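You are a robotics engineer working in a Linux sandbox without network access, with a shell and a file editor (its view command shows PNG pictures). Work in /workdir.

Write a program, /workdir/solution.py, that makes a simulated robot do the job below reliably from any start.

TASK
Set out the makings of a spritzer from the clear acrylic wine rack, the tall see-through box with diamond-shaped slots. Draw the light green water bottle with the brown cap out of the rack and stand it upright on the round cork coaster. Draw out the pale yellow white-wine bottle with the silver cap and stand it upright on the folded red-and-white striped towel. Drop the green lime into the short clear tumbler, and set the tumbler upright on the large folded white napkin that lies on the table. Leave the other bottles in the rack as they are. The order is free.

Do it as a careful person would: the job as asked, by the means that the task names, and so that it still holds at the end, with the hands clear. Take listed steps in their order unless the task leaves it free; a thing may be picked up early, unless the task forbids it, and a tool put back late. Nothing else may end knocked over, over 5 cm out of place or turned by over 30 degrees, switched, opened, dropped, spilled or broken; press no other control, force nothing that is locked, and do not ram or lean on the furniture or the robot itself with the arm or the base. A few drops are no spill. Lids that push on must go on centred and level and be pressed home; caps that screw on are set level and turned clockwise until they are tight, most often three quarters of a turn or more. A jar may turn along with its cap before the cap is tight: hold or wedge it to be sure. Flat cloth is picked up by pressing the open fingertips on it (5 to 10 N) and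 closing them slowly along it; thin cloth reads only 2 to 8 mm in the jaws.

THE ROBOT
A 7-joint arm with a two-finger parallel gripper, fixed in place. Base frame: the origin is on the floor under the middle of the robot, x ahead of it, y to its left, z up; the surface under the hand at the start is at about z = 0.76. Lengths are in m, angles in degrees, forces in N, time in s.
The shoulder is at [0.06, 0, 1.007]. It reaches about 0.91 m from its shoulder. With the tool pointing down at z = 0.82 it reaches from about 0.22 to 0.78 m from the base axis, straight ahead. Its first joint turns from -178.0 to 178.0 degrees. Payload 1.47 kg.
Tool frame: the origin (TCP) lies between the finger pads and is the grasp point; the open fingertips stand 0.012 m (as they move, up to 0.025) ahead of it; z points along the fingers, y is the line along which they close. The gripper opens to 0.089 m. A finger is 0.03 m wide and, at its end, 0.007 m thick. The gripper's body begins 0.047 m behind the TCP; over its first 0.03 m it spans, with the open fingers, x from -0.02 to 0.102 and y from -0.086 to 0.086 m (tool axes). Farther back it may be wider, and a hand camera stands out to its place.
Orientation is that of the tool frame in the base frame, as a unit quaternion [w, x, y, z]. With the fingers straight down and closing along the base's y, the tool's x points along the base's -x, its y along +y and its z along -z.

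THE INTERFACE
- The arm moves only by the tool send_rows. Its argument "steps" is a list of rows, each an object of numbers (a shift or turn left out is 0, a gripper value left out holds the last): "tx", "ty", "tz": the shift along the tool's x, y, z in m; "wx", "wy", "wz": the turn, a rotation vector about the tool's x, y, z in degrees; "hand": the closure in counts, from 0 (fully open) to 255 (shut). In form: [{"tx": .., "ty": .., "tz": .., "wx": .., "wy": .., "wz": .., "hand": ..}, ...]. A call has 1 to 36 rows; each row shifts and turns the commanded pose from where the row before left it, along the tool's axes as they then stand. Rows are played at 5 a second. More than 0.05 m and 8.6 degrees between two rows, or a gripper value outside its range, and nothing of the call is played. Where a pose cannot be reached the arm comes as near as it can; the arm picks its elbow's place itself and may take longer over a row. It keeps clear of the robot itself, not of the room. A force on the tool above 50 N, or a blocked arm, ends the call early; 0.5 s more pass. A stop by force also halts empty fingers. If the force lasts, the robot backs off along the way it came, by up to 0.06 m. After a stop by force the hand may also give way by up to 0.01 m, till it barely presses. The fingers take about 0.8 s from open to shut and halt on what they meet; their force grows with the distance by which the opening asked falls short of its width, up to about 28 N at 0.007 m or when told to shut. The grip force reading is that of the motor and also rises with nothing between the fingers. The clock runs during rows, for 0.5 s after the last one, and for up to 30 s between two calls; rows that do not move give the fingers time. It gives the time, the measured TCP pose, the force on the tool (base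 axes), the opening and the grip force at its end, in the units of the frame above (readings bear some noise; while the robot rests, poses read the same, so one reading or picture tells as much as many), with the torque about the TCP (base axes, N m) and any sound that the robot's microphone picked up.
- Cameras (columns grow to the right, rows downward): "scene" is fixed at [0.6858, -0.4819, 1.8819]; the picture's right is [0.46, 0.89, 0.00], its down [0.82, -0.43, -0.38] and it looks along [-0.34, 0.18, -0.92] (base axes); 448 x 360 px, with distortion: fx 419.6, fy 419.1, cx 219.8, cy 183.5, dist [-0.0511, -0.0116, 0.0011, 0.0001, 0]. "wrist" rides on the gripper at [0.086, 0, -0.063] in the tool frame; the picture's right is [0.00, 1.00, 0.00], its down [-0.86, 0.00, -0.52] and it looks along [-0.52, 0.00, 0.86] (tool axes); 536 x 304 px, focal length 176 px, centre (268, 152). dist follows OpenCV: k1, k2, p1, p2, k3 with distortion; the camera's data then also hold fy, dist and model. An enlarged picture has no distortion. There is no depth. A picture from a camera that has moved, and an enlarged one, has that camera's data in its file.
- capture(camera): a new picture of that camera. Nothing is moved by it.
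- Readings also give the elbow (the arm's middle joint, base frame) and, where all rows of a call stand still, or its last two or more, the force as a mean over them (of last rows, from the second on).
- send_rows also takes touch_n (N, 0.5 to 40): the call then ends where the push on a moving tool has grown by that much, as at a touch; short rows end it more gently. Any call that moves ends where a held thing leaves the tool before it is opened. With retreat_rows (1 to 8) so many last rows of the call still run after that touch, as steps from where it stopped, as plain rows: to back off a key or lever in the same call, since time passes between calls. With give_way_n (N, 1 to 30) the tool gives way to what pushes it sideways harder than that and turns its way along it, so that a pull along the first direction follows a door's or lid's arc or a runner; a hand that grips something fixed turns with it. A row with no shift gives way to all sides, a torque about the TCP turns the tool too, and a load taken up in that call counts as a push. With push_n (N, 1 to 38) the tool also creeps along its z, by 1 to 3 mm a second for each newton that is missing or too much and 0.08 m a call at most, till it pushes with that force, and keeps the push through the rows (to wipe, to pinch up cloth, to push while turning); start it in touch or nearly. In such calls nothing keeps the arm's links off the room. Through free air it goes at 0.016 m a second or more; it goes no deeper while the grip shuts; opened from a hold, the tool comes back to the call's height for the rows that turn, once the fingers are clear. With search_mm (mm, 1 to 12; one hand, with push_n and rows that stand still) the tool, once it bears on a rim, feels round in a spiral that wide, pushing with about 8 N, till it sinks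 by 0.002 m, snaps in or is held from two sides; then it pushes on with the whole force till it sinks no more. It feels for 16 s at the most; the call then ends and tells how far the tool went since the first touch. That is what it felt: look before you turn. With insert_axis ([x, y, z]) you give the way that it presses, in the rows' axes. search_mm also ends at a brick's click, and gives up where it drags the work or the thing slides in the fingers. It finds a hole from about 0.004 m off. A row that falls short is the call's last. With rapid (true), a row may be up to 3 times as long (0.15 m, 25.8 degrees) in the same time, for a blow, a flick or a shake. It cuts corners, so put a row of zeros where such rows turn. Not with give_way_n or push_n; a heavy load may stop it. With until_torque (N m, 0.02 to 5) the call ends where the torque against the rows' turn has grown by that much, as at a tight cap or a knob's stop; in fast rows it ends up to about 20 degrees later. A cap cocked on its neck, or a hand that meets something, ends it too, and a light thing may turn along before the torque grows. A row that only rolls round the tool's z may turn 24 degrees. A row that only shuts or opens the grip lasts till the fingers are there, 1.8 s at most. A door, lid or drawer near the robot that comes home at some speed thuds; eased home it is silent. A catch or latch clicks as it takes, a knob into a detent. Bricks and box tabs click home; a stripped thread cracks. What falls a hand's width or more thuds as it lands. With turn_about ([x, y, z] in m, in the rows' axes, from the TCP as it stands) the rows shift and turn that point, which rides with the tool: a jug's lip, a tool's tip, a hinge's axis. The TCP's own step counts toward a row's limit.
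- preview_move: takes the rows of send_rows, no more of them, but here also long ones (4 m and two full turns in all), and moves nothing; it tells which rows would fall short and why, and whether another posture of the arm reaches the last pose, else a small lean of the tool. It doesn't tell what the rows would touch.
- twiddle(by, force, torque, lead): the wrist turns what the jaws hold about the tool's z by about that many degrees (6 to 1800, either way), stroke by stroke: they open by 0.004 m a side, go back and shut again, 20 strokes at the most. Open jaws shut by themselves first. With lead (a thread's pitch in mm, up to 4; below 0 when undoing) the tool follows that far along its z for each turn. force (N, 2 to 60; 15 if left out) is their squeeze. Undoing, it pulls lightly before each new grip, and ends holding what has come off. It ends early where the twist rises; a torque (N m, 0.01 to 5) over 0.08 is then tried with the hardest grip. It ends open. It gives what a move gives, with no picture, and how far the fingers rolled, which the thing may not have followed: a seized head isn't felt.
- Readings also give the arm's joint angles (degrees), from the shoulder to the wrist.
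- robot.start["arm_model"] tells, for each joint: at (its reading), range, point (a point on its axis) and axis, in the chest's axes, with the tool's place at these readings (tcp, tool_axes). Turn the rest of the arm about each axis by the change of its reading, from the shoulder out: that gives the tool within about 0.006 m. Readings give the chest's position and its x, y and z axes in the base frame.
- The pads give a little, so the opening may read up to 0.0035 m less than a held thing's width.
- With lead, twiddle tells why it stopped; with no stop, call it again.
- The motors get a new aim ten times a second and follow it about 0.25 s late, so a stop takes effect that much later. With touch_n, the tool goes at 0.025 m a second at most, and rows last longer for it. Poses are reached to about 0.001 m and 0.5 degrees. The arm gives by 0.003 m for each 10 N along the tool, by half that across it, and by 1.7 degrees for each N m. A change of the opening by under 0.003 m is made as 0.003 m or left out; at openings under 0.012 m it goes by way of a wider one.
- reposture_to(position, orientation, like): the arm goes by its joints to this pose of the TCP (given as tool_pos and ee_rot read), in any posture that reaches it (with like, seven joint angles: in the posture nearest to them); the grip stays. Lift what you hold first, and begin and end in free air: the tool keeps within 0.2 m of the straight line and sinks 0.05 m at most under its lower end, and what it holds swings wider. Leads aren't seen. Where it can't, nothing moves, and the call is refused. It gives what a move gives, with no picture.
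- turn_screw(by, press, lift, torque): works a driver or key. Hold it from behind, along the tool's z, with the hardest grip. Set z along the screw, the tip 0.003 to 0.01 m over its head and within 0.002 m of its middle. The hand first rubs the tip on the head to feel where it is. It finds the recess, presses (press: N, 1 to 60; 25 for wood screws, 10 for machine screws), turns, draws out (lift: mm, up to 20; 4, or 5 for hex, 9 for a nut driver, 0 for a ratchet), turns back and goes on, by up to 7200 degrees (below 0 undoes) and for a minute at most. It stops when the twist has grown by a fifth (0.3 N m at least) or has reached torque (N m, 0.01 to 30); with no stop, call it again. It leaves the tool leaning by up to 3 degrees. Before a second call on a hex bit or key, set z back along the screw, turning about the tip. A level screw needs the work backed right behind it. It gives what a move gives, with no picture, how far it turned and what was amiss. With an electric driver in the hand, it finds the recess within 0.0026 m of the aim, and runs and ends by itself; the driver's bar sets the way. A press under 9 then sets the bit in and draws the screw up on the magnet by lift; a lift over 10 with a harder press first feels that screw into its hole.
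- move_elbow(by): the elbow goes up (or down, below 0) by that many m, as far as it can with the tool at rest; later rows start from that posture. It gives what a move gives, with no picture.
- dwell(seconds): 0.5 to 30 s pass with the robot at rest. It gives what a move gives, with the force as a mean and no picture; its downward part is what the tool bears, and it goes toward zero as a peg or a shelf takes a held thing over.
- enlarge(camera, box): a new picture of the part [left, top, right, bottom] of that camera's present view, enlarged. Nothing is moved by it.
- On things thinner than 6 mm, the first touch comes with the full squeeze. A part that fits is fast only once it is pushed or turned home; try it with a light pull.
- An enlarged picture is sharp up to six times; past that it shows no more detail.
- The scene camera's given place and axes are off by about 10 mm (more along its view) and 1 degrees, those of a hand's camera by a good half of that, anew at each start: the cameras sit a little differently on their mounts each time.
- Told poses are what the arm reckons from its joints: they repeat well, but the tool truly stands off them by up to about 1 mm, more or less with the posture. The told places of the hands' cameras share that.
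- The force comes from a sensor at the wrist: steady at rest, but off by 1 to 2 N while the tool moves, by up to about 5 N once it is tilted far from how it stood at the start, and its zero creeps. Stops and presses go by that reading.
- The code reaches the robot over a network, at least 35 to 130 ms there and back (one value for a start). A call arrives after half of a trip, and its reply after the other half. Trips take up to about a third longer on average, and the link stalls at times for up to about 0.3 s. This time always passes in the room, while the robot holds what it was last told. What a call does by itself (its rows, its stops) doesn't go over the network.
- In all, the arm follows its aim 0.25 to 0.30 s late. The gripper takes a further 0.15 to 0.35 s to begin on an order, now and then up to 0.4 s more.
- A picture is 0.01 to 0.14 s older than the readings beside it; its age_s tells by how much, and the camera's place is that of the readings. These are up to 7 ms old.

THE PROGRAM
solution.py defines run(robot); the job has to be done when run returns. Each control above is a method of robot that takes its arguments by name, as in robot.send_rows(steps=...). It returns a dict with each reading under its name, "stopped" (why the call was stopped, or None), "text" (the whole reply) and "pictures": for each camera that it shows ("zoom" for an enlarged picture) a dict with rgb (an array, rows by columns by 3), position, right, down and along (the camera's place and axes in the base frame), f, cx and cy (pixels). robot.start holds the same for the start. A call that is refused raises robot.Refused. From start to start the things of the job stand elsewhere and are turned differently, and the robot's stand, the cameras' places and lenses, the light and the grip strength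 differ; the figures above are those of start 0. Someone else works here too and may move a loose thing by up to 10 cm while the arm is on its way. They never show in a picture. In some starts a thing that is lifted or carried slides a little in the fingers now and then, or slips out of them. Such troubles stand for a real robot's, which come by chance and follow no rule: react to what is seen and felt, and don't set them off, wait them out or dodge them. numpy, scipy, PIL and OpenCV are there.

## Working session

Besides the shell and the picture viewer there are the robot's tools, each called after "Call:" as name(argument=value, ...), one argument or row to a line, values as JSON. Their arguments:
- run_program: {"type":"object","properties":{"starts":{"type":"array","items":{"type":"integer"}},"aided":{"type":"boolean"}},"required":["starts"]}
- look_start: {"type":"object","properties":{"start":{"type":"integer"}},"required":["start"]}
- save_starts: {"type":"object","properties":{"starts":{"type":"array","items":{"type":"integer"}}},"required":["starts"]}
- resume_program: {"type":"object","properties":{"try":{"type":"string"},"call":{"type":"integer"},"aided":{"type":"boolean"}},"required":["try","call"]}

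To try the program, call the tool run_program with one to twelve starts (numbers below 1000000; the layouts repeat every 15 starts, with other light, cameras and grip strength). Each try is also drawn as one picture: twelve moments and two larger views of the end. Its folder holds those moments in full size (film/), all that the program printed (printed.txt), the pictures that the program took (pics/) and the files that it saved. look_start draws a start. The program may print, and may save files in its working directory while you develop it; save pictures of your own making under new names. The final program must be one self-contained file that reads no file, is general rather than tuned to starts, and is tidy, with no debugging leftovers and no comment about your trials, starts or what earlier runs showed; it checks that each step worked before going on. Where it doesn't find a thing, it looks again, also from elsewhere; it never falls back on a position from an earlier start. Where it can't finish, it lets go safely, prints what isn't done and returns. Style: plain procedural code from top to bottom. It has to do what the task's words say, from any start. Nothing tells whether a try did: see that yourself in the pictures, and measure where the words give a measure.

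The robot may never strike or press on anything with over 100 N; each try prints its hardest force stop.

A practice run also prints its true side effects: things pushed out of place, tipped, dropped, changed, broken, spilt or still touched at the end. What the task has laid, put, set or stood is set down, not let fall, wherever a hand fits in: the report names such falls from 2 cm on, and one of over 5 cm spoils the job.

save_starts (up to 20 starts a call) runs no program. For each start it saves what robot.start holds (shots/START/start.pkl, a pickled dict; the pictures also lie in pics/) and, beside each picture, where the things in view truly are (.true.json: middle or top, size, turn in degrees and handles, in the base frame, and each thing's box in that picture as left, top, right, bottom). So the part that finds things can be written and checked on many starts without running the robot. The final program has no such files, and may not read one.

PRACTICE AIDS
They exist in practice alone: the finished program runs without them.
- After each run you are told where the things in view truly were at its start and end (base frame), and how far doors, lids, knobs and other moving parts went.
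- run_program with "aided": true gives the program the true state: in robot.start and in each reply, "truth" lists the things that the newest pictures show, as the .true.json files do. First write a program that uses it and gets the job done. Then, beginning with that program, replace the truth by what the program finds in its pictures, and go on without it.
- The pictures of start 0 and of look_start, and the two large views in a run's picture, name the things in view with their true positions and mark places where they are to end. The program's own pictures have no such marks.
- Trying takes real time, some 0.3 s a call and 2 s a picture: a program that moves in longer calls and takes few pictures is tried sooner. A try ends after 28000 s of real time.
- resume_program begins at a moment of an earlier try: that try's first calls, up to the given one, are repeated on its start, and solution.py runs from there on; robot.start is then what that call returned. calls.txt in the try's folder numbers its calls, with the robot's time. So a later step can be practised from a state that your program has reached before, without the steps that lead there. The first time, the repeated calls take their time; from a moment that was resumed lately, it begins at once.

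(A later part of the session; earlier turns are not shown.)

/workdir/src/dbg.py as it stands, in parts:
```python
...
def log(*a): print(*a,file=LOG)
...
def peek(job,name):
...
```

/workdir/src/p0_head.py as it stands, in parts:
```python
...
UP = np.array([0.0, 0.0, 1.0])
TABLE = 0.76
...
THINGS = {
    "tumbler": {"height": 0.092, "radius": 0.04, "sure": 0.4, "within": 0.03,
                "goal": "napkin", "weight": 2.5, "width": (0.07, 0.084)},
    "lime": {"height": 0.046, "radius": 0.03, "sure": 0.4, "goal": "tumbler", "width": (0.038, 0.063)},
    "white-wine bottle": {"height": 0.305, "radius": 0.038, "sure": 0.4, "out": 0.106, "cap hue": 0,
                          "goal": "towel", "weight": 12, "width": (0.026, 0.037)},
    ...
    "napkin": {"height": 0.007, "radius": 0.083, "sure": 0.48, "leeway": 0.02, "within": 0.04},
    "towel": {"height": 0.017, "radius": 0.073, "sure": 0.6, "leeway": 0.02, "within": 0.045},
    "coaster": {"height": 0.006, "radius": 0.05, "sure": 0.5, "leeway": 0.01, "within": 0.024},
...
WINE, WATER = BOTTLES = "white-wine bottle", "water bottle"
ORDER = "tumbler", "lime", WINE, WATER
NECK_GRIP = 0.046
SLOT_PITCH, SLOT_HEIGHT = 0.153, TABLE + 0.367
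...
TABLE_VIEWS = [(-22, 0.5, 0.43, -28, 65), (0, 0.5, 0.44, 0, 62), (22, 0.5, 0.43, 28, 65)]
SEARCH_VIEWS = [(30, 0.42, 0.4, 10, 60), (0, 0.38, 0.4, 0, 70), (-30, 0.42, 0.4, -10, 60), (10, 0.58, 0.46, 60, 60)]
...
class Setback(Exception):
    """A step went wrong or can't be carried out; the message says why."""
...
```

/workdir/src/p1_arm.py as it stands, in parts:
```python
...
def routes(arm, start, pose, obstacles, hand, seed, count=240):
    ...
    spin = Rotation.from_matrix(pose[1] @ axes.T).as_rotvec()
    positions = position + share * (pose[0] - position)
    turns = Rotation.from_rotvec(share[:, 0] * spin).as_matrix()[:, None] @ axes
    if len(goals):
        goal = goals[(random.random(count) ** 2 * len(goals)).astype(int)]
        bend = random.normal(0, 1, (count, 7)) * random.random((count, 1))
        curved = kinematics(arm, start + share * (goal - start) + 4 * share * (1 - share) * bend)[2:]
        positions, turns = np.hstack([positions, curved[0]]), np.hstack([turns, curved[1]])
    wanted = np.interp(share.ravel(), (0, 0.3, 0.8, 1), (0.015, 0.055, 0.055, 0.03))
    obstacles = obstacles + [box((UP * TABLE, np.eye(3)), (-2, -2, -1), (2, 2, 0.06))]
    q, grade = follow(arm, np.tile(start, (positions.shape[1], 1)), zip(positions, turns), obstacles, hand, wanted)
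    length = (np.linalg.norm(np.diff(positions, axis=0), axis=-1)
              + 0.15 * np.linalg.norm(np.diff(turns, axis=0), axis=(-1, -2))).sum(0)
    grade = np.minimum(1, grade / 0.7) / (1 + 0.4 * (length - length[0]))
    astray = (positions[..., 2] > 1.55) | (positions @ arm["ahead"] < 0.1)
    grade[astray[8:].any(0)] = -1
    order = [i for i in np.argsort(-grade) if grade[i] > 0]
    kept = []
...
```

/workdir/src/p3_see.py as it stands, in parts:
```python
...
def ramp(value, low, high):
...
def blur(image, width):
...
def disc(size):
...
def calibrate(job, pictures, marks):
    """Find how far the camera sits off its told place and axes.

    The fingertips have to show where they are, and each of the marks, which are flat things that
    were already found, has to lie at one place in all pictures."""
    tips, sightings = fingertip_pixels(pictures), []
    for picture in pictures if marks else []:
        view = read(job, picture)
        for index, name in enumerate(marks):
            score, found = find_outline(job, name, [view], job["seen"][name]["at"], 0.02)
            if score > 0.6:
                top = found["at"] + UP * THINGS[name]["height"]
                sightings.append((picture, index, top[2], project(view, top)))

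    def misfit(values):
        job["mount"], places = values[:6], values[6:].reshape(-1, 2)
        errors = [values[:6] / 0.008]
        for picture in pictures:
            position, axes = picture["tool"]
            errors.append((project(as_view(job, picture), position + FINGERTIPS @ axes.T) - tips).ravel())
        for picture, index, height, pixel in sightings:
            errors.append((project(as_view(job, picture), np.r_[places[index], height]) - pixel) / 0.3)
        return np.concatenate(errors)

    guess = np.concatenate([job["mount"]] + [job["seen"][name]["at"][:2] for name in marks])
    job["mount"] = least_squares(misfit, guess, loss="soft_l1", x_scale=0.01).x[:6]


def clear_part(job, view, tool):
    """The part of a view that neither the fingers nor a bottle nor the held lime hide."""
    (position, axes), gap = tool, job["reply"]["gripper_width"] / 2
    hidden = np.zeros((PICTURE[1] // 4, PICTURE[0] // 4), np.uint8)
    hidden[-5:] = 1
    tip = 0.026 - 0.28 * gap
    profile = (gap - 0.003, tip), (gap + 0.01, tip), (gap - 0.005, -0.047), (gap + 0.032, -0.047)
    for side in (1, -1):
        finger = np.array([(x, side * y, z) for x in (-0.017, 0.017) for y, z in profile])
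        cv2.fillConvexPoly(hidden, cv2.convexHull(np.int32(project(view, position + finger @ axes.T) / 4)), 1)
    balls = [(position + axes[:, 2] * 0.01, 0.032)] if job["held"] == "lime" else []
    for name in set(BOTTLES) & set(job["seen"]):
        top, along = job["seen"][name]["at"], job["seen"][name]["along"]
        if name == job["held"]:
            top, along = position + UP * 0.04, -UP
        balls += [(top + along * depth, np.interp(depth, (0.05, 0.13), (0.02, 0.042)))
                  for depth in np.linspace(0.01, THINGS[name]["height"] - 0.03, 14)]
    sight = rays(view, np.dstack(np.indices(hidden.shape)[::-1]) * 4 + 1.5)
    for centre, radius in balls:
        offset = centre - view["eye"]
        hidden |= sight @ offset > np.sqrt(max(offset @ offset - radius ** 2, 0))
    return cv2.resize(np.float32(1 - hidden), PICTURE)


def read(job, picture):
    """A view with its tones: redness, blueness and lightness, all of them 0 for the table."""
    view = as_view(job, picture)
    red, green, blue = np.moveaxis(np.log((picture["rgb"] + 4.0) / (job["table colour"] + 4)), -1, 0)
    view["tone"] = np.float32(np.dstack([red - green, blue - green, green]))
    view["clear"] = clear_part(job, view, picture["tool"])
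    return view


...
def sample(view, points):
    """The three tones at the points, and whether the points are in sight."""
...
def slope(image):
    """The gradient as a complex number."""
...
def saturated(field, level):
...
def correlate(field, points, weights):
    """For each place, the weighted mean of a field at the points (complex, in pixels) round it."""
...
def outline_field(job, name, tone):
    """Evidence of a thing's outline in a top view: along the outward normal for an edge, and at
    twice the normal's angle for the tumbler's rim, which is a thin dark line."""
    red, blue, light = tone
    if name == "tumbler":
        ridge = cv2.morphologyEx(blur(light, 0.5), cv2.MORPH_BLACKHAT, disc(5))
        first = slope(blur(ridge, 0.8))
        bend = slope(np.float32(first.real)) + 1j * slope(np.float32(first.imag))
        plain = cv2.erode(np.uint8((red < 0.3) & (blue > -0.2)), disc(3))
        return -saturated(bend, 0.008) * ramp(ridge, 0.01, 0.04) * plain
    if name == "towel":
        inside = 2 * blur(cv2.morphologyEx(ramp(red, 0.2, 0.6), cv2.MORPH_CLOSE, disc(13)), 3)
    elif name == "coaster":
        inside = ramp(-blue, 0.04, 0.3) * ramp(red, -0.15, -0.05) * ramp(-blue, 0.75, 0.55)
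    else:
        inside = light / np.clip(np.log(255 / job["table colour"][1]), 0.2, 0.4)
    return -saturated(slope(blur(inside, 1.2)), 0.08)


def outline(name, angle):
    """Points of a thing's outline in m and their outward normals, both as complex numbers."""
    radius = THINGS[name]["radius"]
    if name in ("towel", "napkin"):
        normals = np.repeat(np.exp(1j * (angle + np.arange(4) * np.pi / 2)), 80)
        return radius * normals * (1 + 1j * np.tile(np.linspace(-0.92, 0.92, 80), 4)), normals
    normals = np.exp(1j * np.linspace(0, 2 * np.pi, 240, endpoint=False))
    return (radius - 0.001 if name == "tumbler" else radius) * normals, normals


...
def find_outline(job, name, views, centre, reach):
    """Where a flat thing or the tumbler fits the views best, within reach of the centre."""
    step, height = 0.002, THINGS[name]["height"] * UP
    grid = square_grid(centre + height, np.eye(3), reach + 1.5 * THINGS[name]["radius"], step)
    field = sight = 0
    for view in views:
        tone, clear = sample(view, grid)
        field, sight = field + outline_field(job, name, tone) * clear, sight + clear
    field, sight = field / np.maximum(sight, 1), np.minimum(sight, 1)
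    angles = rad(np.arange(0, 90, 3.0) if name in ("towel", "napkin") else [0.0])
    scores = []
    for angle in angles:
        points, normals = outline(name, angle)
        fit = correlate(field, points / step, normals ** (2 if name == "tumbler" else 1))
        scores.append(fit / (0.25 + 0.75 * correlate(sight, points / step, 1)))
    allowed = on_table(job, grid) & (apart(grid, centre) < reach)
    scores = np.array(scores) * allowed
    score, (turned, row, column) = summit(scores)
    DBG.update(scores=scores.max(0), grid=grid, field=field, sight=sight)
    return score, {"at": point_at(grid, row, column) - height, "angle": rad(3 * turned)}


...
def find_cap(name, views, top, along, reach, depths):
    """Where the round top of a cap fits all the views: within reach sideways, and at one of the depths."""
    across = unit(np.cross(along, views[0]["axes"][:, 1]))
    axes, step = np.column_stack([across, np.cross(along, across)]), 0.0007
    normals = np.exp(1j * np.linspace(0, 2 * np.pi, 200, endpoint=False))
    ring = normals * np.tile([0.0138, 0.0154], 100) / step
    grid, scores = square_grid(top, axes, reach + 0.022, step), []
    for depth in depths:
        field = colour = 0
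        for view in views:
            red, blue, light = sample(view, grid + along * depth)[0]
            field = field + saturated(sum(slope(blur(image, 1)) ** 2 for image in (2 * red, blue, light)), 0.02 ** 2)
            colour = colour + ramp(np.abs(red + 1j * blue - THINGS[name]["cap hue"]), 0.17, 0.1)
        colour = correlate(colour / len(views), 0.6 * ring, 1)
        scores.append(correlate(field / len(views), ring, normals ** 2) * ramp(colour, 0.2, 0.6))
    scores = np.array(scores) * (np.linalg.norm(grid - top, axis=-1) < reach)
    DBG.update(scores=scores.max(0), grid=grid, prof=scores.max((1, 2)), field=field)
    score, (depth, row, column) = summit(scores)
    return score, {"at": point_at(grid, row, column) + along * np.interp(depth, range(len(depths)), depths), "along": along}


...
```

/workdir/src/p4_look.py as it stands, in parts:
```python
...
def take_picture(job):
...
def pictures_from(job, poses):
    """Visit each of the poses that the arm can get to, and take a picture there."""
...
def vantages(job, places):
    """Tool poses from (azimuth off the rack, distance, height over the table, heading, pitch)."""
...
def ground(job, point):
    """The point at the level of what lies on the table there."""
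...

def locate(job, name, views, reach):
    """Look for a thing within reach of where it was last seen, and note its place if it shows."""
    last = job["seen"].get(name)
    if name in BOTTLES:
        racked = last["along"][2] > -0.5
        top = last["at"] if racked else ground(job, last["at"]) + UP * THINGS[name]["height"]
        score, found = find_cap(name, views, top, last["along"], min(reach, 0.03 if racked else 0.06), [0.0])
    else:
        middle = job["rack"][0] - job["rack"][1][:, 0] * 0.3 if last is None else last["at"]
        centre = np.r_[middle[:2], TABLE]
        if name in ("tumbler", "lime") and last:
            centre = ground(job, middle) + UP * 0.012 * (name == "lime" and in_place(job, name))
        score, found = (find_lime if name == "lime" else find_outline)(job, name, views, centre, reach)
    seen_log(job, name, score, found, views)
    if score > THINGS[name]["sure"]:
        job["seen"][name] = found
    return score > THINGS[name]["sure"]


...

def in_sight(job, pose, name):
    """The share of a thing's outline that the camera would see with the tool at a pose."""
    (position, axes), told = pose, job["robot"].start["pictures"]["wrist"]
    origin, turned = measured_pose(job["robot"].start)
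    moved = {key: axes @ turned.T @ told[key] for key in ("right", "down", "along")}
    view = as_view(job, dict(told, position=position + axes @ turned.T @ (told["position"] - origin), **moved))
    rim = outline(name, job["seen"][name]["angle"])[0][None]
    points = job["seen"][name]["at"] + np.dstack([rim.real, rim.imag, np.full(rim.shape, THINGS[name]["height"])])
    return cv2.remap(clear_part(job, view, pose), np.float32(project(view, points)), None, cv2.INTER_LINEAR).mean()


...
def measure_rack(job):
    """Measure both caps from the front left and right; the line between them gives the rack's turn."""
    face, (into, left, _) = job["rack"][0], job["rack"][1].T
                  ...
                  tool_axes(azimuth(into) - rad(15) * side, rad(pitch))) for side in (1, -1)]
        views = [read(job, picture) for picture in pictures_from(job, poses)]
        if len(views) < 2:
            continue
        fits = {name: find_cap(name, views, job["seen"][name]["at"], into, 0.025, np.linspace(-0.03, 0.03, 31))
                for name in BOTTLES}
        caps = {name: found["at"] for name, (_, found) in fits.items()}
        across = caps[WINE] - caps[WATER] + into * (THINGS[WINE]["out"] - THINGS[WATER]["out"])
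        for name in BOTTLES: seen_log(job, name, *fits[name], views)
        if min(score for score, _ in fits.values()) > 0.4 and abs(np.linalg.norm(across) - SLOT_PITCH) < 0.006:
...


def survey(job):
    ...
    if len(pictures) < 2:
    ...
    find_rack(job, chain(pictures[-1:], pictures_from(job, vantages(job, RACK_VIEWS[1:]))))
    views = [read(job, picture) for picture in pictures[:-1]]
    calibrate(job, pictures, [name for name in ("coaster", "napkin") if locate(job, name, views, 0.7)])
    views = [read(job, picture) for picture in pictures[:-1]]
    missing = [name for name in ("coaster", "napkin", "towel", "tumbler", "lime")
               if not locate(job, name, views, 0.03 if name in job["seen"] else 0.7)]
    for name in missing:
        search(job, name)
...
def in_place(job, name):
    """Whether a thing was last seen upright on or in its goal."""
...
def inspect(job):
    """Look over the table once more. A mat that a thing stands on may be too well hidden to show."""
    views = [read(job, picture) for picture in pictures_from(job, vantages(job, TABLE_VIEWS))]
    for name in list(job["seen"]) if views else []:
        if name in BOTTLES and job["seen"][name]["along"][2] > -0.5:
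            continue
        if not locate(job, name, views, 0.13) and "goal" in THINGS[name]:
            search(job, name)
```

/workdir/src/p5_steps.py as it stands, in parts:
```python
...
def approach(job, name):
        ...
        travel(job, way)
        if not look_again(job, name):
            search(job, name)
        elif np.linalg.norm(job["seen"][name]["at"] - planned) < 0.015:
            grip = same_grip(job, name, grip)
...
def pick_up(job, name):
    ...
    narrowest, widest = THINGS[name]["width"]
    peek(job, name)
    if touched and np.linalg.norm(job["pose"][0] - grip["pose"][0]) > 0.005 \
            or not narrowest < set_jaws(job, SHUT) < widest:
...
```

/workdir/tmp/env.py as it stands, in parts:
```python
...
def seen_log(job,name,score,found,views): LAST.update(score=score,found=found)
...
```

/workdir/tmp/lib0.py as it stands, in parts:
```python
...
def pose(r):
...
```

```bash
cd /workdir; python - <<'E'
p='src/p3_see.py';s=open(p).read()
s=s.replace('''    radius = THINGS[name]["radius"]
    if name in ("towel", "napkin"):
        normals = np.repeat(np.exp(1j * (angle + np.arange(4) * np.pi / 2)), 80)
        return radius * normals * (1 + 1j * np.tile(np.linspace(-0.92, 0.92, 80), 4)), normals
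''','''    radius = THINGS[name]["radius"]
    if name in CLOTHS:
        normals = np.repeat([1, 1j, -1, -1j], 80)
        square = normals * (1 + 1j * np.tile(np.linspace(-0.92, 0.92, 80), 4))
        return (square.real * CLOTHS[name] + 1j * square.imag * radius) * np.exp(1j * angle), normals * np.exp(1j * angle)
''').replace('''np.arange(0, 90, 3.0) if name in ("towel", "napkin") else [0.0]''','''np.arange(0, 180 if name == "towel" else 90, 3.0) if name in CLOTHS else [0.0]''')
open(p,'w').write(s)
p='src/p0_head.py';s=open(p).read()
s=s.replace('NECK_GRIP = ','CLOTHS = {"towel": 0.064, "napkin": 0.083}\nNECK_GRIP = ')
open(p,'w').write(s)
E
cd tmp; sed -i 's/for sig,gain,op,r in .*/for sig,gain,op,r,w in ((3,2,5,0.078,0.064),(3,2,7,0.078,0.062),(2,1.5,7,0.079,0.06),(3,2,0,0.078,0.068)):/; s/THINGS\[.towel.\]\[.radius.\]=r/&;CLOTHS["towel"]=w/' a3.py; python a3.py
```

```text
3 2 5 0.078
 0.85(-2,-1) 0.83(-3,0) 0.85(-4,-3) 0.84(-2,-2) 0.83(-5,1) 0.83(-4,-1) 0.81(-7,0) 0.82(-6,2) 0.81(-8,-1) 0.84(-1,1) 0.83(-4,0) 0.82(-4,-5) 0.82(-4,-4) 0.84(-9,-3) 0.82(-10,-1)
 0.60(8,1) 0.62(2,1) 0.65(4,-2) 0.62(5,1) 0.63(3,2) 0.69(2,2) 0.64(4,0) 0.64(3,2) 0.68(0,0) 0.64(0,-1) 0.70(2,2) 0.60(5,1) 0.64(0,-1) 0.67(3,0) 0.76(2,1)
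 0.81(0,0) 0.70(0,-1) 0.68(-1,-2) 0.68(2,0) 0.61(0,-2) 0.68(0,0) 0.67(-1,-3) 0.66(1,-4) 0.79(-1,0) 0.71(-2,2) 0.70(-1,0) 0.73(1,-1) 0.64(0,-2) 0.65(1,-4) 0.64(1,0)
3 2 7 0.078
 0.90(-2,-1) 0.89(-2,0) 0.89(-3,-3) 0.90(-1,-2) 0.88(-4,0) 0.89(-3,-2) 0.86(-3,0) 0.86(-1,1) 0.86(-3,-1) 0.90(-1,1) 0.89(-4,0) 0.88(-3,-5) 0.86(-3,-4) 0.86(-2,-3) 0.85(-1,-1)
 0.60(7,0) 0.63(7,0) 0.63(6,-2) 0.62(4,1) 0.63(2,2) 0.66(0,0) 0.64(3,0) 0.63(3,2) 0.62(-1,-1) 0.64(-2,-1) 0.69(2,1) 0.60(4,1) 0.64(-1,-1) 0.67(3,0) 0.76(0,0)
 0.75(1,0) 0.67(-1,-1) 0.60(-1,-2) 0.63(1,-1) 0.61(1,-1) 0.66(2,0) 0.66(0,-2) 0.67(2,-4) 0.74(0,0) 0.66(-2,2) 0.63(-1,0) 0.67(1,-2) 0.64(0,-3) 0.59(0,-2) 0.61(1,-1)
2 1.5 7 0.079
 0.89(-2,-1) 0.87(-3,0) 0.87(-3,-4) 0.88(-1,-2) 0.85(-4,0) 0.86(-3,-2) 0.84(-3,0) 0.85(-1,1) 0.84(-3,-1) 0.89(-1,1) 0.87(-4,0) 0.86(-3,-5) 0.85(-3,-5) 0.85(-1,-4) 0.83(-1,-2)
 0.60(5,-2) 0.61(5,-2) 0.62(4,-4) 0.61(3,-1) 0.62(2,0) 0.65(-2,0) 0.63(3,-2) 0.63(2,0) 0.62(-2,-3) 0.64(-3,-1) 0.68(1,0) 0.59(2,-2) 0.64(-1,-3) 0.66(0,-2) 0.76(-1,-1)
 0.75(2,0) 0.67(0,-1) 0.61(0,-2) 0.63(2,-1) 0.60(2,0) 0.65(2,-1) 0.66(1,-1) 0.67(1,-1) 0.74(0,-1) 0.67(-1,2) 0.65(-1,0) 0.67(1,-3) 0.64(1,-2) 0.58(1,-3) 0.60(1,0)
3 2 0 0.078
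 0.90(-11,-1) 0.90(-13,0) 0.88(-13,-3) 0.90(-11,-3) 0.90(-15,0) 0.85(-11,-2) 0.89(-14,0) 0.90(-12,1) 0.90(-14,-1) 0.90(-11,1) 0.89(-13,0) 0.90(-13,-5) 0.90(-14,-5) 0.92(-12,-4) 0.90(-11,-2)
 0.67(-6,0) 0.71(-4,0) 0.68(3,-2) 0.70(-5,1) 0.61(6,1) 0.74(-9,0) 0.67(4,10) 0.73(-5,2) 0.74(-6,-1) 0.67(-9,2) 0.70(0,11) 0.68(-8,0) 0.67(1,9) 0.66(-8,0) 0.76(-6,0)
 0.83(0,0) 0.75(3,-2) 0.67(0,-2) 0.74(9,1) 0.65(6,0) 0.73(1,13) 0.75(4,-1) 0.70(-1,-13) 0.82(0,-1) 0.81(3,2) 0.74(6,0) 0.80(5,-1) 0.70(9,-1) 0.67(-8,-4) 0.70(1,-14)
```

```bash
cd /workdir; python - <<'E'
p='src/p0_head.py';s=open(p).read()
s=s.replace('"towel": 0.064','"towel": 0.062').replace('"towel": {"height": 0.017, "radius": 0.073, "sure": 0.6,','"towel": {"height": 0.014, "radius": 0.078, "sure": 0.45,')
open(p,'w').write(s)
p='src/p3_see.py';s=open(p).read()
s=s.replace('''        inside = 2 * blur(cv2.morphologyEx(ramp(red, 0.2, 0.6), cv2.MORPH_CLOSE, disc(13)), 3)
''','''        stripes = cv2.morphologyEx(ramp(red, 0.2, 0.6), cv2.MORPH_OPEN, disc(7))
        inside = 2 * blur(cv2.morphologyEx(stripes, cv2.MORPH_CLOSE, disc(13)), 3)
''')
s=s.replace('def clear_part(job, view, tool):\n    """The part of a view that neither the fingers nor a bottle nor the held lime hide."""','def clear_part(job, view, tool, sought):\n    """The part of a view where neither fingers nor bottles nor the held lime hide the sought thing."""')
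s=s.replace('for name in set(BOTTLES) & set(job["seen"]):','for name in set(BOTTLES) & set(job["seen"]) - {sought}:')
s=s.replace('def read(job, picture):','def read(job, picture, sought):').replace('clear_part(job, view, picture["tool"])','clear_part(job, view, picture["tool"], sought)')
s=s.replace('''    for picture in pictures if marks else []:
        view = read(job, picture)
        for index, name in enumerate(marks):
''','''    for picture in pictures:
        for index, name in enumerate(marks):
            view = read(job, picture, name)
''')
a=s.index('        field = colour = 0');b=s.index('    scores = np.array(scores) * (np.linalg.norm(grid - top')
s=s[:a]+'''        field = colour = sight = 0
        for view in views:
            (red, blue, light), clear = sample(view, grid + along * depth)
            edges = sum(slope(blur(image, 1)) ** 2 for image in (2 * red, blue, light))
            field, sight = field + saturated(edges, 0.02 ** 2) * clear, sight + clear
            colour = colour + ramp(np.abs(red + 1j * blue - THINGS[name]["cap hue"]), 0.17, 0.1) * clear
        sight = np.maximum(sight, 1)
        scores.append(correlate(field / sight, ring, normals ** 2) * ramp(correlate(colour / sight, 0.6 * ring, 1), 0.2, 0.6))
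'''+s[b:]
open(p,'w').write(s)

p='src/p4_look.py';s=open(p).read()
a=s.index('def locate(');b=s.index('def in_sight(')
s=s[:a]+'''def locate(job, name, pictures, reach):
    """Look for a thing within reach of where it was last seen, and note its place if it shows."""
    last, views = job["seen"].get(name), [read(job, picture, name) for picture in pictures]
    if name in BOTTLES:
        score, found = find_cap(name, views, last["at"], last["along"], 0.02, [0.0])
        if score < THINGS[name]["sure"] and last["along"][2] < -0.9:
            top = np.r_[last["at"][:2], TABLE + THINGS[name]["height"]]
            score, found = find_cap(name, views, top, -UP, min(reach, 0.15), -np.arange(0, 0.016, 0.005))
    else:
        middle = job["rack"][0] - job["rack"][1][:, 0] * 0.3 if last is None else last["at"]
        centre = np.r_[middle[:2], TABLE]
        if name in ("tumbler", "lime") and last:
            centre = ground(job, middle) + UP * 0.012 * (name == "lime" and in_place(job, name))
        score, found = (find_lime if name == "lime" else find_outline)(job, name, views, centre, reach)
    seen_log(job, name, score, found, views)
    if score > THINGS[name]["sure"]:
        job["seen"][name] = found
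    return score > THINGS[name]["sure"]


def look_again(job, name):
    return locate(job, name, [take_picture(job)], 0.13)


def search(job, name):
    """Look for a thing from one place after another."""
    pictures = []
    for picture in pictures_from(job, vantages(job, TABLE_VIEWS + SEARCH_VIEWS)):
        pictures = pictures[-2:] + [picture]
        if len(pictures) > 1 and any(locate(job, name, pictures, reach) for reach in (0.13, 0.9)):
            return
    raise Setback(f"the {name} is nowhere to be seen")


'''+s[b:]
s=s.replace('clear_part(job, view, pose)','clear_part(job, view, pose, name)')
s=s.replace('''        view = read(job, picture)
        score, water''','''        view = read(job, picture, WATER)
        score, water''')
s=s.replace('''        views = [read(job, picture) for picture in pictures_from(job, poses)]
        if len(views) < 2:
            continue
        fits = {name: find_cap(name, views, job["seen"][name]["at"], into, 0.025, np.linspace(-0.03, 0.03, 31))
                for name in BOTTLES}
''','''        pictures = list(pictures_from(job, poses))
        if len(pictures) < 2:
            continue
        fits = {name: find_cap(name, [read(job, picture, name) for picture in pictures], job["seen"][name]["at"],
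                               into, 0.025, np.linspace(-0.03, 0.03, 31)) for name in BOTTLES}
''').replace('seen_log(job, name, *fits[name], views)','seen_log(job, name, *fits[name], pictures)')
s=s.replace('''    views = [read(job, picture) for picture in pictures[:-1]]
    calibrate(job, pictures, [name for name in ("coaster", "napkin") if locate(job, name, views, 0.7)])
    views = [read(job, picture) for picture in pictures[:-1]]
''','''    calibrate(job, pictures, [name for name in ("coaster", "napkin") if locate(job, name, pictures[:-1], 0.7)])
''').replace('locate(job, name, views, 0.03 if','locate(job, name, pictures[:-1], 0.03 if')
s=s.replace('''    views = [read(job, picture) for picture in pictures_from(job, vantages(job, TABLE_VIEWS))]
    for name in list(job["seen"]) if views else []:''','''    pictures = list(pictures_from(job, vantages(job, TABLE_VIEWS)))
    for name in list(job["seen"]) if pictures else []:''').replace('if not locate(job, name, views, 0.13) and','if not locate(job, name, pictures, 0.13) and')
open(p,'w').write(s)
p='src/p5_steps.py';s=open(p).read()
s=s.replace('    peek(job, name)\n','')
s=s.replace('''    if not look_again(job, name):
        search(job, name)
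    if not in_place''','''    pictures = [take_picture(job)]
    locate(job, THINGS[name]["goal"], pictures, 0.13)
    if not locate(job, name, pictures, 0.13):
        search(job, name)
    if not in_place''')
open(p,'w').write(s)
p='src/p1_arm.py';s=open(p).read()
s=s.replace('''    wanted = np.interp(share.ravel(), (0, 0.3, 0.8, 1), (0.015, 0.055, 0.055, 0.03))
''','''    midway = min(0.055, 0.03 + 0.1 * np.linalg.norm(pose[0] - position))
    wanted = np.interp(share.ravel(), (0, 0.3, 0.8, 1), (0.015, midway, midway, 0.03))
''')
open(p,'w').write(s)
E
grep -n "read(job" src/p[0-5]_{see,look,plan,steps}.py 2>/dev/null; ./dev.sh; python -c "import solution"; rm -f log.txt
cat > tmp/sum.py <<'E'
import sys,glob,re,os
for d in sorted(glob.glob('/workdir/runs/%s_*'%sys.argv[1]),key=lambda d:int(d.split('start')[-1])):
    L=open(d+'/log.txt').read().split('\n')
    stops=[(l.split()[1].split('<')[0]+'<'+l.split()[1].split('<')[1] if '<' in l.split()[1] else l.split()[1],re.search(r't=([\d.]+)',l).group(1),l.split(']')[-1].strip()[:60]) for l in L if l.startswith('T ') and l.split(']')[-1].strip() and 'set_down' not in l[:40]]
    T=[l for l in L if l.startswith('T ')]
    print(os.path.basename(d),re.search(r't=([\d.]+)',T[-1]).group(0),'plans',[l.split()[-6] if 0 else re.search(r' (\d\.\d\d) ',l).group(1) for l in L if l.startswith('plan')],open(d+'/printed.txt').read().replace('\n',' ')[-600:])
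    for s in stops: print('     ',*s)
    for l in L:
        if l.startswith('S '):
            m=re.search(r'err \[(.*)\]',l);sc=float(l[10:14]) if l[10]!='-' else 0
            e=max(abs(float(x)) for x in m.group(1).split()[:2]) if m else 0
            if (e>7 and 'pic=3 ' not in l) or sc<0.5 and 'coaster' not in l: print('     ',l)
E
```

```text
src/p3_see.py:58:            view = read(job, picture, name)
src/p3_see.py:102:def read(job, picture, sought):
src/p4_look.py:34:    last, views = job["seen"].get(name), [read(job, picture, name) for picture in pictures]
src/p4_look.py:87:        view = read(job, picture, WATER)
src/p4_look.py:108:        fits = {name: find_cap(name, [read(job, picture, name) for picture in pictures], job["seen"][name]["at"],
```

Call:
run_program(
  starts=[17,18,19,20,21,22,23,24,25,26],
  aided=true,
)

```text
start 17: the program ran to its end; ended at 252 s after 105 calls; force stops 0; side effects: none; picture: runs/021_start17/film.png
truly, at the start (base frame, m): mineral water bottle middle [0.542, -0.654, 1.128], turned 45.0 degrees; coaster middle [0.377, -0.405, 0.763], turned -137.0 degrees; lime middle [0.58, -0.372, 0.783], turned -174.0 degrees; tumbler middle [0.387, -0.013, 0.806], turned 160.0 degrees; folded napkin middle [0.252, -0.235, 0.763], turned 138.0 degrees; white wine bottle middle [0.652, -0.547, 1.128], turned 45.0 degrees; folded tea towel middle [0.161, -0.589, 0.768], turned -135.0 degrees; screw cap middle [0.549, -0.445, 1.127], turned 45.0 degrees; bottle stopper middle [0.813, -0.297, 1.009], turned -147.0 degrees; record brush middle [0.7, -0.134, 0.771], turned -143.0 degrees; bottle opener middle [0.796, -0.336, 1.247], turned -60.0 degrees; screw cap middle [0.447, -0.559, 1.127],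 turned 45.0 degrees; screw cap middle [0.508, -0.512, 0.9], turned 45.0 degrees; foil capsule middle [0.453, -0.565, 0.979], turned 45.0 degrees
truly, at the end (base frame, m): mineral water bottle middle [0.366, -0.416, 0.906], turned 49.0 degrees; coaster middle [0.377, -0.406, 0.763], turned -137.0 degrees; lime middle [0.625, -0.254, 0.799], turned -40.0 degrees; tumbler middle [0.62, -0.251, 0.806], turned 162.0 degrees; folded napkin middle [0.252, -0.235, 0.763], turned 138.0 degrees; white wine bottle middle [0.166, -0.593, 0.923], turned -2.0 degrees; folded tea towel middle [0.161, -0.589, 0.766], turned -135.0 degrees; screw cap middle [0.366, -0.416, 1.04], turned 49.0 degrees; bottle opener middle [0.796, -0.336, 1.247], turned -60.0 degrees; foil capsule middle [0.452, -0.564, 0.979], turned 45.0 degrees; screw cap middle [0.508, -0.512, 0.9], turned 45.0 degrees
truly, parts that move: power and volume knob turns from 0 (shut) to 240 (open) degrees: 0 at the start, 0 to 0 on the way, 0 at the end
Setback: the napkin is gone.

start 18: the program ran to its end; ended at 240 s after 112 calls; force stops 0; side effects: none; picture: runs/021_start18/film.png
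truly, at the start (base frame, m): mineral water bottle middle [0.613, -0.654, 1.128], turned 45.0 degrees; coaster middle [0.4, -0.489, 0.763], turned 38.0 degrees; lime middle [0.68, -0.206, 0.783], turned -91.0 degrees; tumbler middle [0.573, -0.105, 0.806], turned -96.0 degrees; folded napkin middle [0.439, -0.25, 0.763], turned -113.0 degrees; white wine bottle middle [0.722, -0.547, 1.128], turned 45.0 degrees; folded tea towel middle [0.232, -0.589, 0.768], turned -135.0 degrees; screw cap middle [0.62, -0.445, 1.127], turned 45.0 degrees; screw cap middle [0.518, -0.559, 1.127], turned 45.0 degrees
truly, at the end (base frame, m): mineral water bottle middle [0.403, -0.485, 0.906], turned 25.0 degrees; coaster middle [0.399, -0.489, 0.763], turned 38.0 degrees; lime middle [0.439, -0.25, 0.802], turned -85.0 degrees; tumbler middle [0.439, -0.25, 0.812], turned -75.0 degrees; folded napkin middle [0.439, -0.25, 0.763], turned -113.0 degrees; white wine bottle middle [0.228, -0.592, 0.923], turned 5.0 degrees; folded tea towel middle [0.231, -0.589, 0.766], turned -135.0 degrees; screw cap middle [0.403, -0.485, 1.04], turned 25.0 degrees; foil capsule middle [0.523, -0.564, 0.979], turned 45.0 degrees; screw cap middle [0.578, -0.512, 0.9], turned 45.0 degrees
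Setback: the tumbler slipped out of the jaws.

start 19: the program ran to its end; ended at 232 s after 98 calls; force stops 0; side effects: none; picture: runs/021_start19/film.png
truly, at the start (base frame, m): mineral water bottle middle [0.683, -0.654, 1.128], turned 45.0 degrees; coaster middle [0.239, -0.348, 0.763], turned -73.0 degrees; lime middle [0.723, -0.303, 0.783], turned 99.0 degrees; tumbler middle [0.735, -0.119, 0.806], turned 137.0 degrees; folded napkin middle [0.545, -0.375, 0.763], turned -85.0 degrees; white wine bottle middle [0.793, -0.547, 1.128], turned 45.0 degrees; folded tea towel middle [0.302, -0.589, 0.768], turned -135.0 degrees
truly, at the end (base frame, m): mineral water bottle middle [0.239, -0.349, 0.906], turned 46.0 degrees; coaster middle [0.239, -0.348, 0.763], turned -73.0 degrees; lime middle [0.549, -0.371, 0.805], turned 87.0 degrees; tumbler middle [0.544, -0.375, 0.812], turned 137.0 degrees; folded napkin middle [0.545, -0.375, 0.763], turned -85.0 degrees; white wine bottle middle [0.299, -0.587, 0.923], turned 4.0 degrees; folded tea towel middle [0.302, -0.589, 0.766], turned -135.0 degrees; screw cap middle [0.239, -0.349, 1.04], turned 46.0 degrees

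start 20: the program ran to its end; ended at 261 s after 123 calls; force stops 0; side effects: none; picture: runs/021_start20/film.png
truly, at the start (base frame, m): mineral water bottle middle [0.507, -0.689, 1.128], turned 45.0 degrees; coaster middle [0.383, -0.54, 0.763], turned 172.0 degrees; lime middle [0.506, -0.316, 0.783], turned 59.0 degrees; tumbler middle [0.606, -0.054, 0.806], turned 75.0 degrees; folded napkin middle [0.207, -0.322, 0.763], turned 60.0 degrees; white wine bottle middle [0.616, -0.583, 1.128], turned 45.0 degrees; folded tea towel middle [0.126, -0.624, 0.768], turned -135.0 degrees; screw cap middle [0.514, -0.48, 1.127], turned 45.0 degrees; screw cap middle [0.412, -0.595, 1.127], turned 45.0 degrees; screw cap middle [0.473, -0.547, 0.9], turned 45.0 degrees; foil capsule middle [0.417, -0.6, 0.979], turned 45.0 degrees; bottle opener middle [0.76, -0.371, 1.247], turned -60.0 degrees; bottle stopper middle [0.778, -0.332, 1.009], turned -147.0 degrees; record brush middle [0.665, -0.17, 0.771], turned -143.0 degrees
truly, at the end (base frame, m): mineral water bottle middle [0.379, -0.532, 0.906], turned 105.0 degrees; coaster middle [0.385, -0.539, 0.763], turned 172.0 degrees; lime middle [0.206, -0.321, 0.802], turned 68.0 degrees; tumbler middle [0.205, -0.322, 0.812], turned 132.0 degrees; folded napkin middle [0.207, -0.322, 0.763], turned 60.0 degrees; white wine bottle middle [0.129, -0.623, 0.923], turned -18.0 degrees; folded tea towel middle [0.125, -0.624, 0.766], turned -135.0 degrees; bottle opener middle [0.76, -0.371, 1.247], turned -60.0 degrees; screw cap middle [0.379, -0.532, 1.04], turned 105.0 degrees
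Setback: the water bottle ended beside its place.

start 21: the program ran to its end; ended at 284 s after 143 calls; force stops 0; side effects: none; picture: runs/021_start21/film.png
truly, at the start (base frame, m): mineral water bottle middle [0.683, -0.654, 1.128], turned 45.0 degrees; coaster middle [0.504, -0.535, 0.763], turned -160.0 degrees; lime middle [0.746, -0.227, 0.783], turned -80.0 degrees; tumbler middle [0.565, -0.091, 0.806], turned -84.0 degrees; folded napkin middle [0.389, -0.211, 0.763], turned 2.0 degrees; white wine bottle middle [0.793, -0.547, 1.128], turned 45.0 degrees; folded tea towel middle [0.302, -0.589, 0.768], turned -135.0 degrees; screw cap middle [0.691, -0.445, 1.127], turned 45.0 degrees; screw cap middle [0.589, -0.559, 1.127], turned 45.0 degrees; foil capsule middle [0.594, -0.565, 0.979], turned 45.0 degrees; screw cap middle [0.649, -0.512, 0.9], turned 45.0 degrees
truly, at the end (base frame, m): mineral water bottle middle [0.504, -0.534, 0.906], turned 8.0 degrees; coaster middle [0.503, -0.534, 0.763], turned -160.0 degrees; lime middle [0.392, -0.205, 0.804], turned -99.0 degrees; tumbler middle [0.39, -0.21, 0.812], turned -65.0 degrees; folded napkin middle [0.389, -0.211, 0.763], turned 2.0 degrees; white wine bottle middle [0.302, -0.586, 0.923], turned 0.0 degrees; folded tea towel middle [0.302, -0.589, 0.766], turned -135.0 degrees
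Setback: the water bottle ended beside its place.
Setback: the water bottle ended beside its place.

start 22: the program ran to its end; ended at 292 s after 141 calls; force stops 0; side effects: none; picture: runs/021_start22/film.png
truly, at the start (base frame, m): mineral water bottle middle [0.648, -0.69, 1.128], turned 45.0 degrees; coaster middle [0.418, -0.593, 0.763], turned 55.0 degrees; lime middle [0.638, -0.208, 0.783], turned 104.0 degrees; tumbler middle [0.634, -0.058, 0.806], turned 24.0 degrees; folded napkin middle [0.332, -0.338, 0.763], turned -118.0 degrees; white wine bottle middle [0.758, -0.583, 1.128], turned 45.0 degrees; folded tea towel middle [0.267, -0.624, 0.768], turned -135.0 degrees
truly, at the end (base frame, m): mineral water bottle middle [0.419, -0.591, 0.906], turned 13.0 degrees; coaster middle [0.418, -0.594, 0.763], turned 55.0 degrees; lime middle [0.34, -0.339, 0.802], turned 86.0 degrees; tumbler middle [0.332, -0.336, 0.812], turned 21.0 degrees; folded napkin middle [0.332, -0.338, 0.763], turned -118.0 degrees; white wine bottle middle [0.264, -0.625, 0.923], turned -20.0 degrees; folded tea towel middle [0.266, -0.624, 0.766], turned -135.0 degrees
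Setback: the water bottle ended beside its place.
Setback: the water bottle ended beside its place.

start 23: the program ran to its end; ended at 286 s after 137 calls; force stops 0; side effects: none; picture: runs/021_start23/film.png
truly, at the start (base frame, m): mineral water bottle middle [0.613, -0.725, 1.128], turned 45.0 degrees; coaster middle [0.4, -0.69, 0.763], turned -93.0 degrees; lime middle [0.438, -0.273, 0.783], turned -24.0 degrees; tumbler middle [0.674, -0.118, 0.806], turned 116.0 degrees; folded napkin middle [0.296, -0.497, 0.763], turned -77.0 degrees; white wine bottle middle [0.722, -0.618, 1.128], turned 45.0 degrees; folded tea towel middle [0.231, -0.66, 0.772], turned -135.0 degrees; screw cap middle [0.62, -0.516, 1.127], turned 45.0 degrees; screw cap middle [0.518, -0.63, 1.127], turned 45.0 degrees; foil capsule middle [0.523, -0.635, 0.979], turned 45.0 degrees; screw cap middle [0.579, -0.582, 0.9], turned 45.0 degrees
truly, at the end (base frame, m): mineral water bottle middle [0.405, -0.77, 0.903], turned 87.0 degrees; coaster middle [0.399, -0.689, 0.763], turned -93.0 degrees; lime middle [0.3, -0.501, 0.802], turned -25.0 degrees; tumbler middle [0.302, -0.498, 0.812], turned 119.0 degrees; folded napkin middle [0.296, -0.497, 0.763], turned -77.0 degrees; white wine bottle middle [0.24, -0.671, 0.926], turned -25.0 degrees; folded tea towel middle [0.231, -0.659, 0.77], turned -135.0 degrees; bottle opener middle [0.866, -0.406, 1.247], turned -60.0 degrees; bottle stopper middle [0.884, -0.368, 1.009], turned -147.0 degrees; foil capsule middle [0.523, -0.635, 0.979], turned 45.0 degrees
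truly, parts that move: power and volume knob turns from 0 (shut) to 240 (open) degrees: 0 at the start, 0 to 0 on the way, 0 at the end
Setback: the water bottle ended beside its place.
Setback: the water bottle ended beside its place.
Setback: the arm has no way to take the water bottle to the coaster.
Given up: the water bottle is nowhere to be seen.
Not done: the white-wine bottle is not at the towel.
Not done: the water bottle is not at the coaster.

start 24: the program ran to its end; ended at 306 s after 147 calls; force stops 0; side effects: none; picture: runs/021_start24/film.png
truly, at the start (base frame, m): mineral water bottle middle [0.648, -0.619, 1.128], turned 45.0 degrees; coaster middle [0.241, -0.415, 0.763], turned -11.0 degrees; lime middle [0.656, -0.283, 0.783], turned -2.0 degrees; tumbler middle [0.688, -0.046, 0.806], turned 14.0 degrees; folded napkin middle [0.402, -0.172, 0.763], turned 95.0 degrees; white wine bottle middle [0.758, -0.512, 1.128], turned 45.0 degrees; folded tea towel middle [0.267, -0.554, 0.771], turned -135.0 degrees
truly, at the end (base frame, m): mineral water bottle middle [0.238, -0.41, 0.906], turned 6.0 degrees; coaster middle [0.241, -0.415, 0.763], turned -11.0 degrees; lime middle [0.391, -0.158, 0.803], turned -8.0 degrees; tumbler middle [0.391, -0.168, 0.812], turned 42.0 degrees; folded napkin middle [0.402, -0.172, 0.763], turned 95.0 degrees; white wine bottle middle [0.279, -0.567, 0.925], turned 0.0 degrees; folded tea towel middle [0.267, -0.554, 0.769], turned -135.0 degrees; screw cap middle [0.238, -0.41, 1.04], turned 6.0 degrees; foil capsule middle [0.559, -0.529, 0.979], turned 45.0 degrees
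Setback: the water bottle ended beside its place.
Setback: the water bottle ended beside its place.

start 25: the program ran to its end; ended at 248 s after 102 calls; force stops 0; side effects: none; picture: runs/021_start25/film.png
truly, at the start (base frame, m): mineral water bottle middle [0.896, 0.07, 1.128], turned 90.0 degrees; coaster middle [0.727, -0.058, 0.763], turned -33.0 degrees; lime middle [0.518, 0.528, 0.783], turned 171.0 degrees; tumbler middle [0.617, 0.276, 0.806], turned 36.0 degrees; folded napkin middle [0.4, 0.12, 0.763], turned -42.0 degrees; white wine bottle middle [0.898, 0.223, 1.128], turned 90.0 degrees; folded tea towel middle [0.58, -0.153, 0.768], turned -90.0 degrees; screw cap middle [0.762, 0.07, 1.127], turned 90.0 degrees; screw cap middle [0.753, 0.223, 1.127], turned 90.0 degrees; foil capsule middle [0.769, 0.07, 0.979], turned 90.0 degrees; screw cap middle [0.771, 0.147, 0.9], turned 90.0 degrees
truly, at the end (base frame, m): mineral water bottle middle [0.731, -0.064, 0.906], turned 112.0 degrees; coaster middle [0.727, -0.058, 0.763], turned -33.0 degrees; lime middle [0.396, 0.123, 0.802], turned 161.0 degrees; tumbler middle [0.399, 0.12, 0.812], turned -24.0 degrees; folded napkin middle [0.4, 0.12, 0.763], turned -42.0 degrees; white wine bottle middle [0.581, -0.16, 0.923], turned 90.0 degrees; folded tea towel middle [0.58, -0.153, 0.766], turned -90.0 degrees
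Setback: the water bottle ended beside its place.
Setback: the arm has no way to take the water bottle to the coaster.
Setback: the arm has no way to take the water bottle to the coaster.

start 26: the program ran to its end; ended at 216 s after 97 calls; force stops 0; side effects: none; picture: runs/021_start26/film.png
truly, at the start (base frame, m): mineral water bottle middle [0.507, -0.689, 1.128], turned 45.0 degrees; coaster middle [0.207, -0.484, 0.763], turned 137.0 degrees; lime middle [0.624, -0.302, 0.783], turned 101.0 degrees; tumbler middle [0.375, -0.13, 0.806], turned 5.0 degrees; folded napkin middle [0.451, -0.359, 0.763], turned -88.0 degrees; white wine bottle middle [0.616, -0.583, 1.128], turned 45.0 degrees; folded tea towel middle [0.126, -0.624, 0.768], turned -135.0 degrees; screw cap middle [0.514, -0.48, 1.127], turned 45.0 degrees; record brush middle [0.665, -0.17, 0.771], turned -143.0 degrees
truly, at the end (base frame, m): mineral water bottle middle [0.206, -0.49, 0.906], turned 47.0 degrees; coaster middle [0.207, -0.484, 0.763], turned 137.0 degrees; lime middle [0.447, -0.356, 0.805], turned 96.0 degrees; tumbler middle [0.452, -0.358, 0.812], turned 5.0 degrees; folded napkin middle [0.451, -0.359, 0.763], turned -88.0 degrees; white wine bottle middle [0.124, -0.619, 0.923], turned -13.0 degrees; folded tea towel middle [0.125, -0.624, 0.766], turned -135.0 degrees; bottle opener middle [0.76, -0.371, 1.247], turned -60.0 degrees; screw cap middle [0.206, -0.49, 1.04], turned 47.0 degrees; wooden block sign middle [0.891, -0.212, 1.265], turned -131.0 degrees
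```

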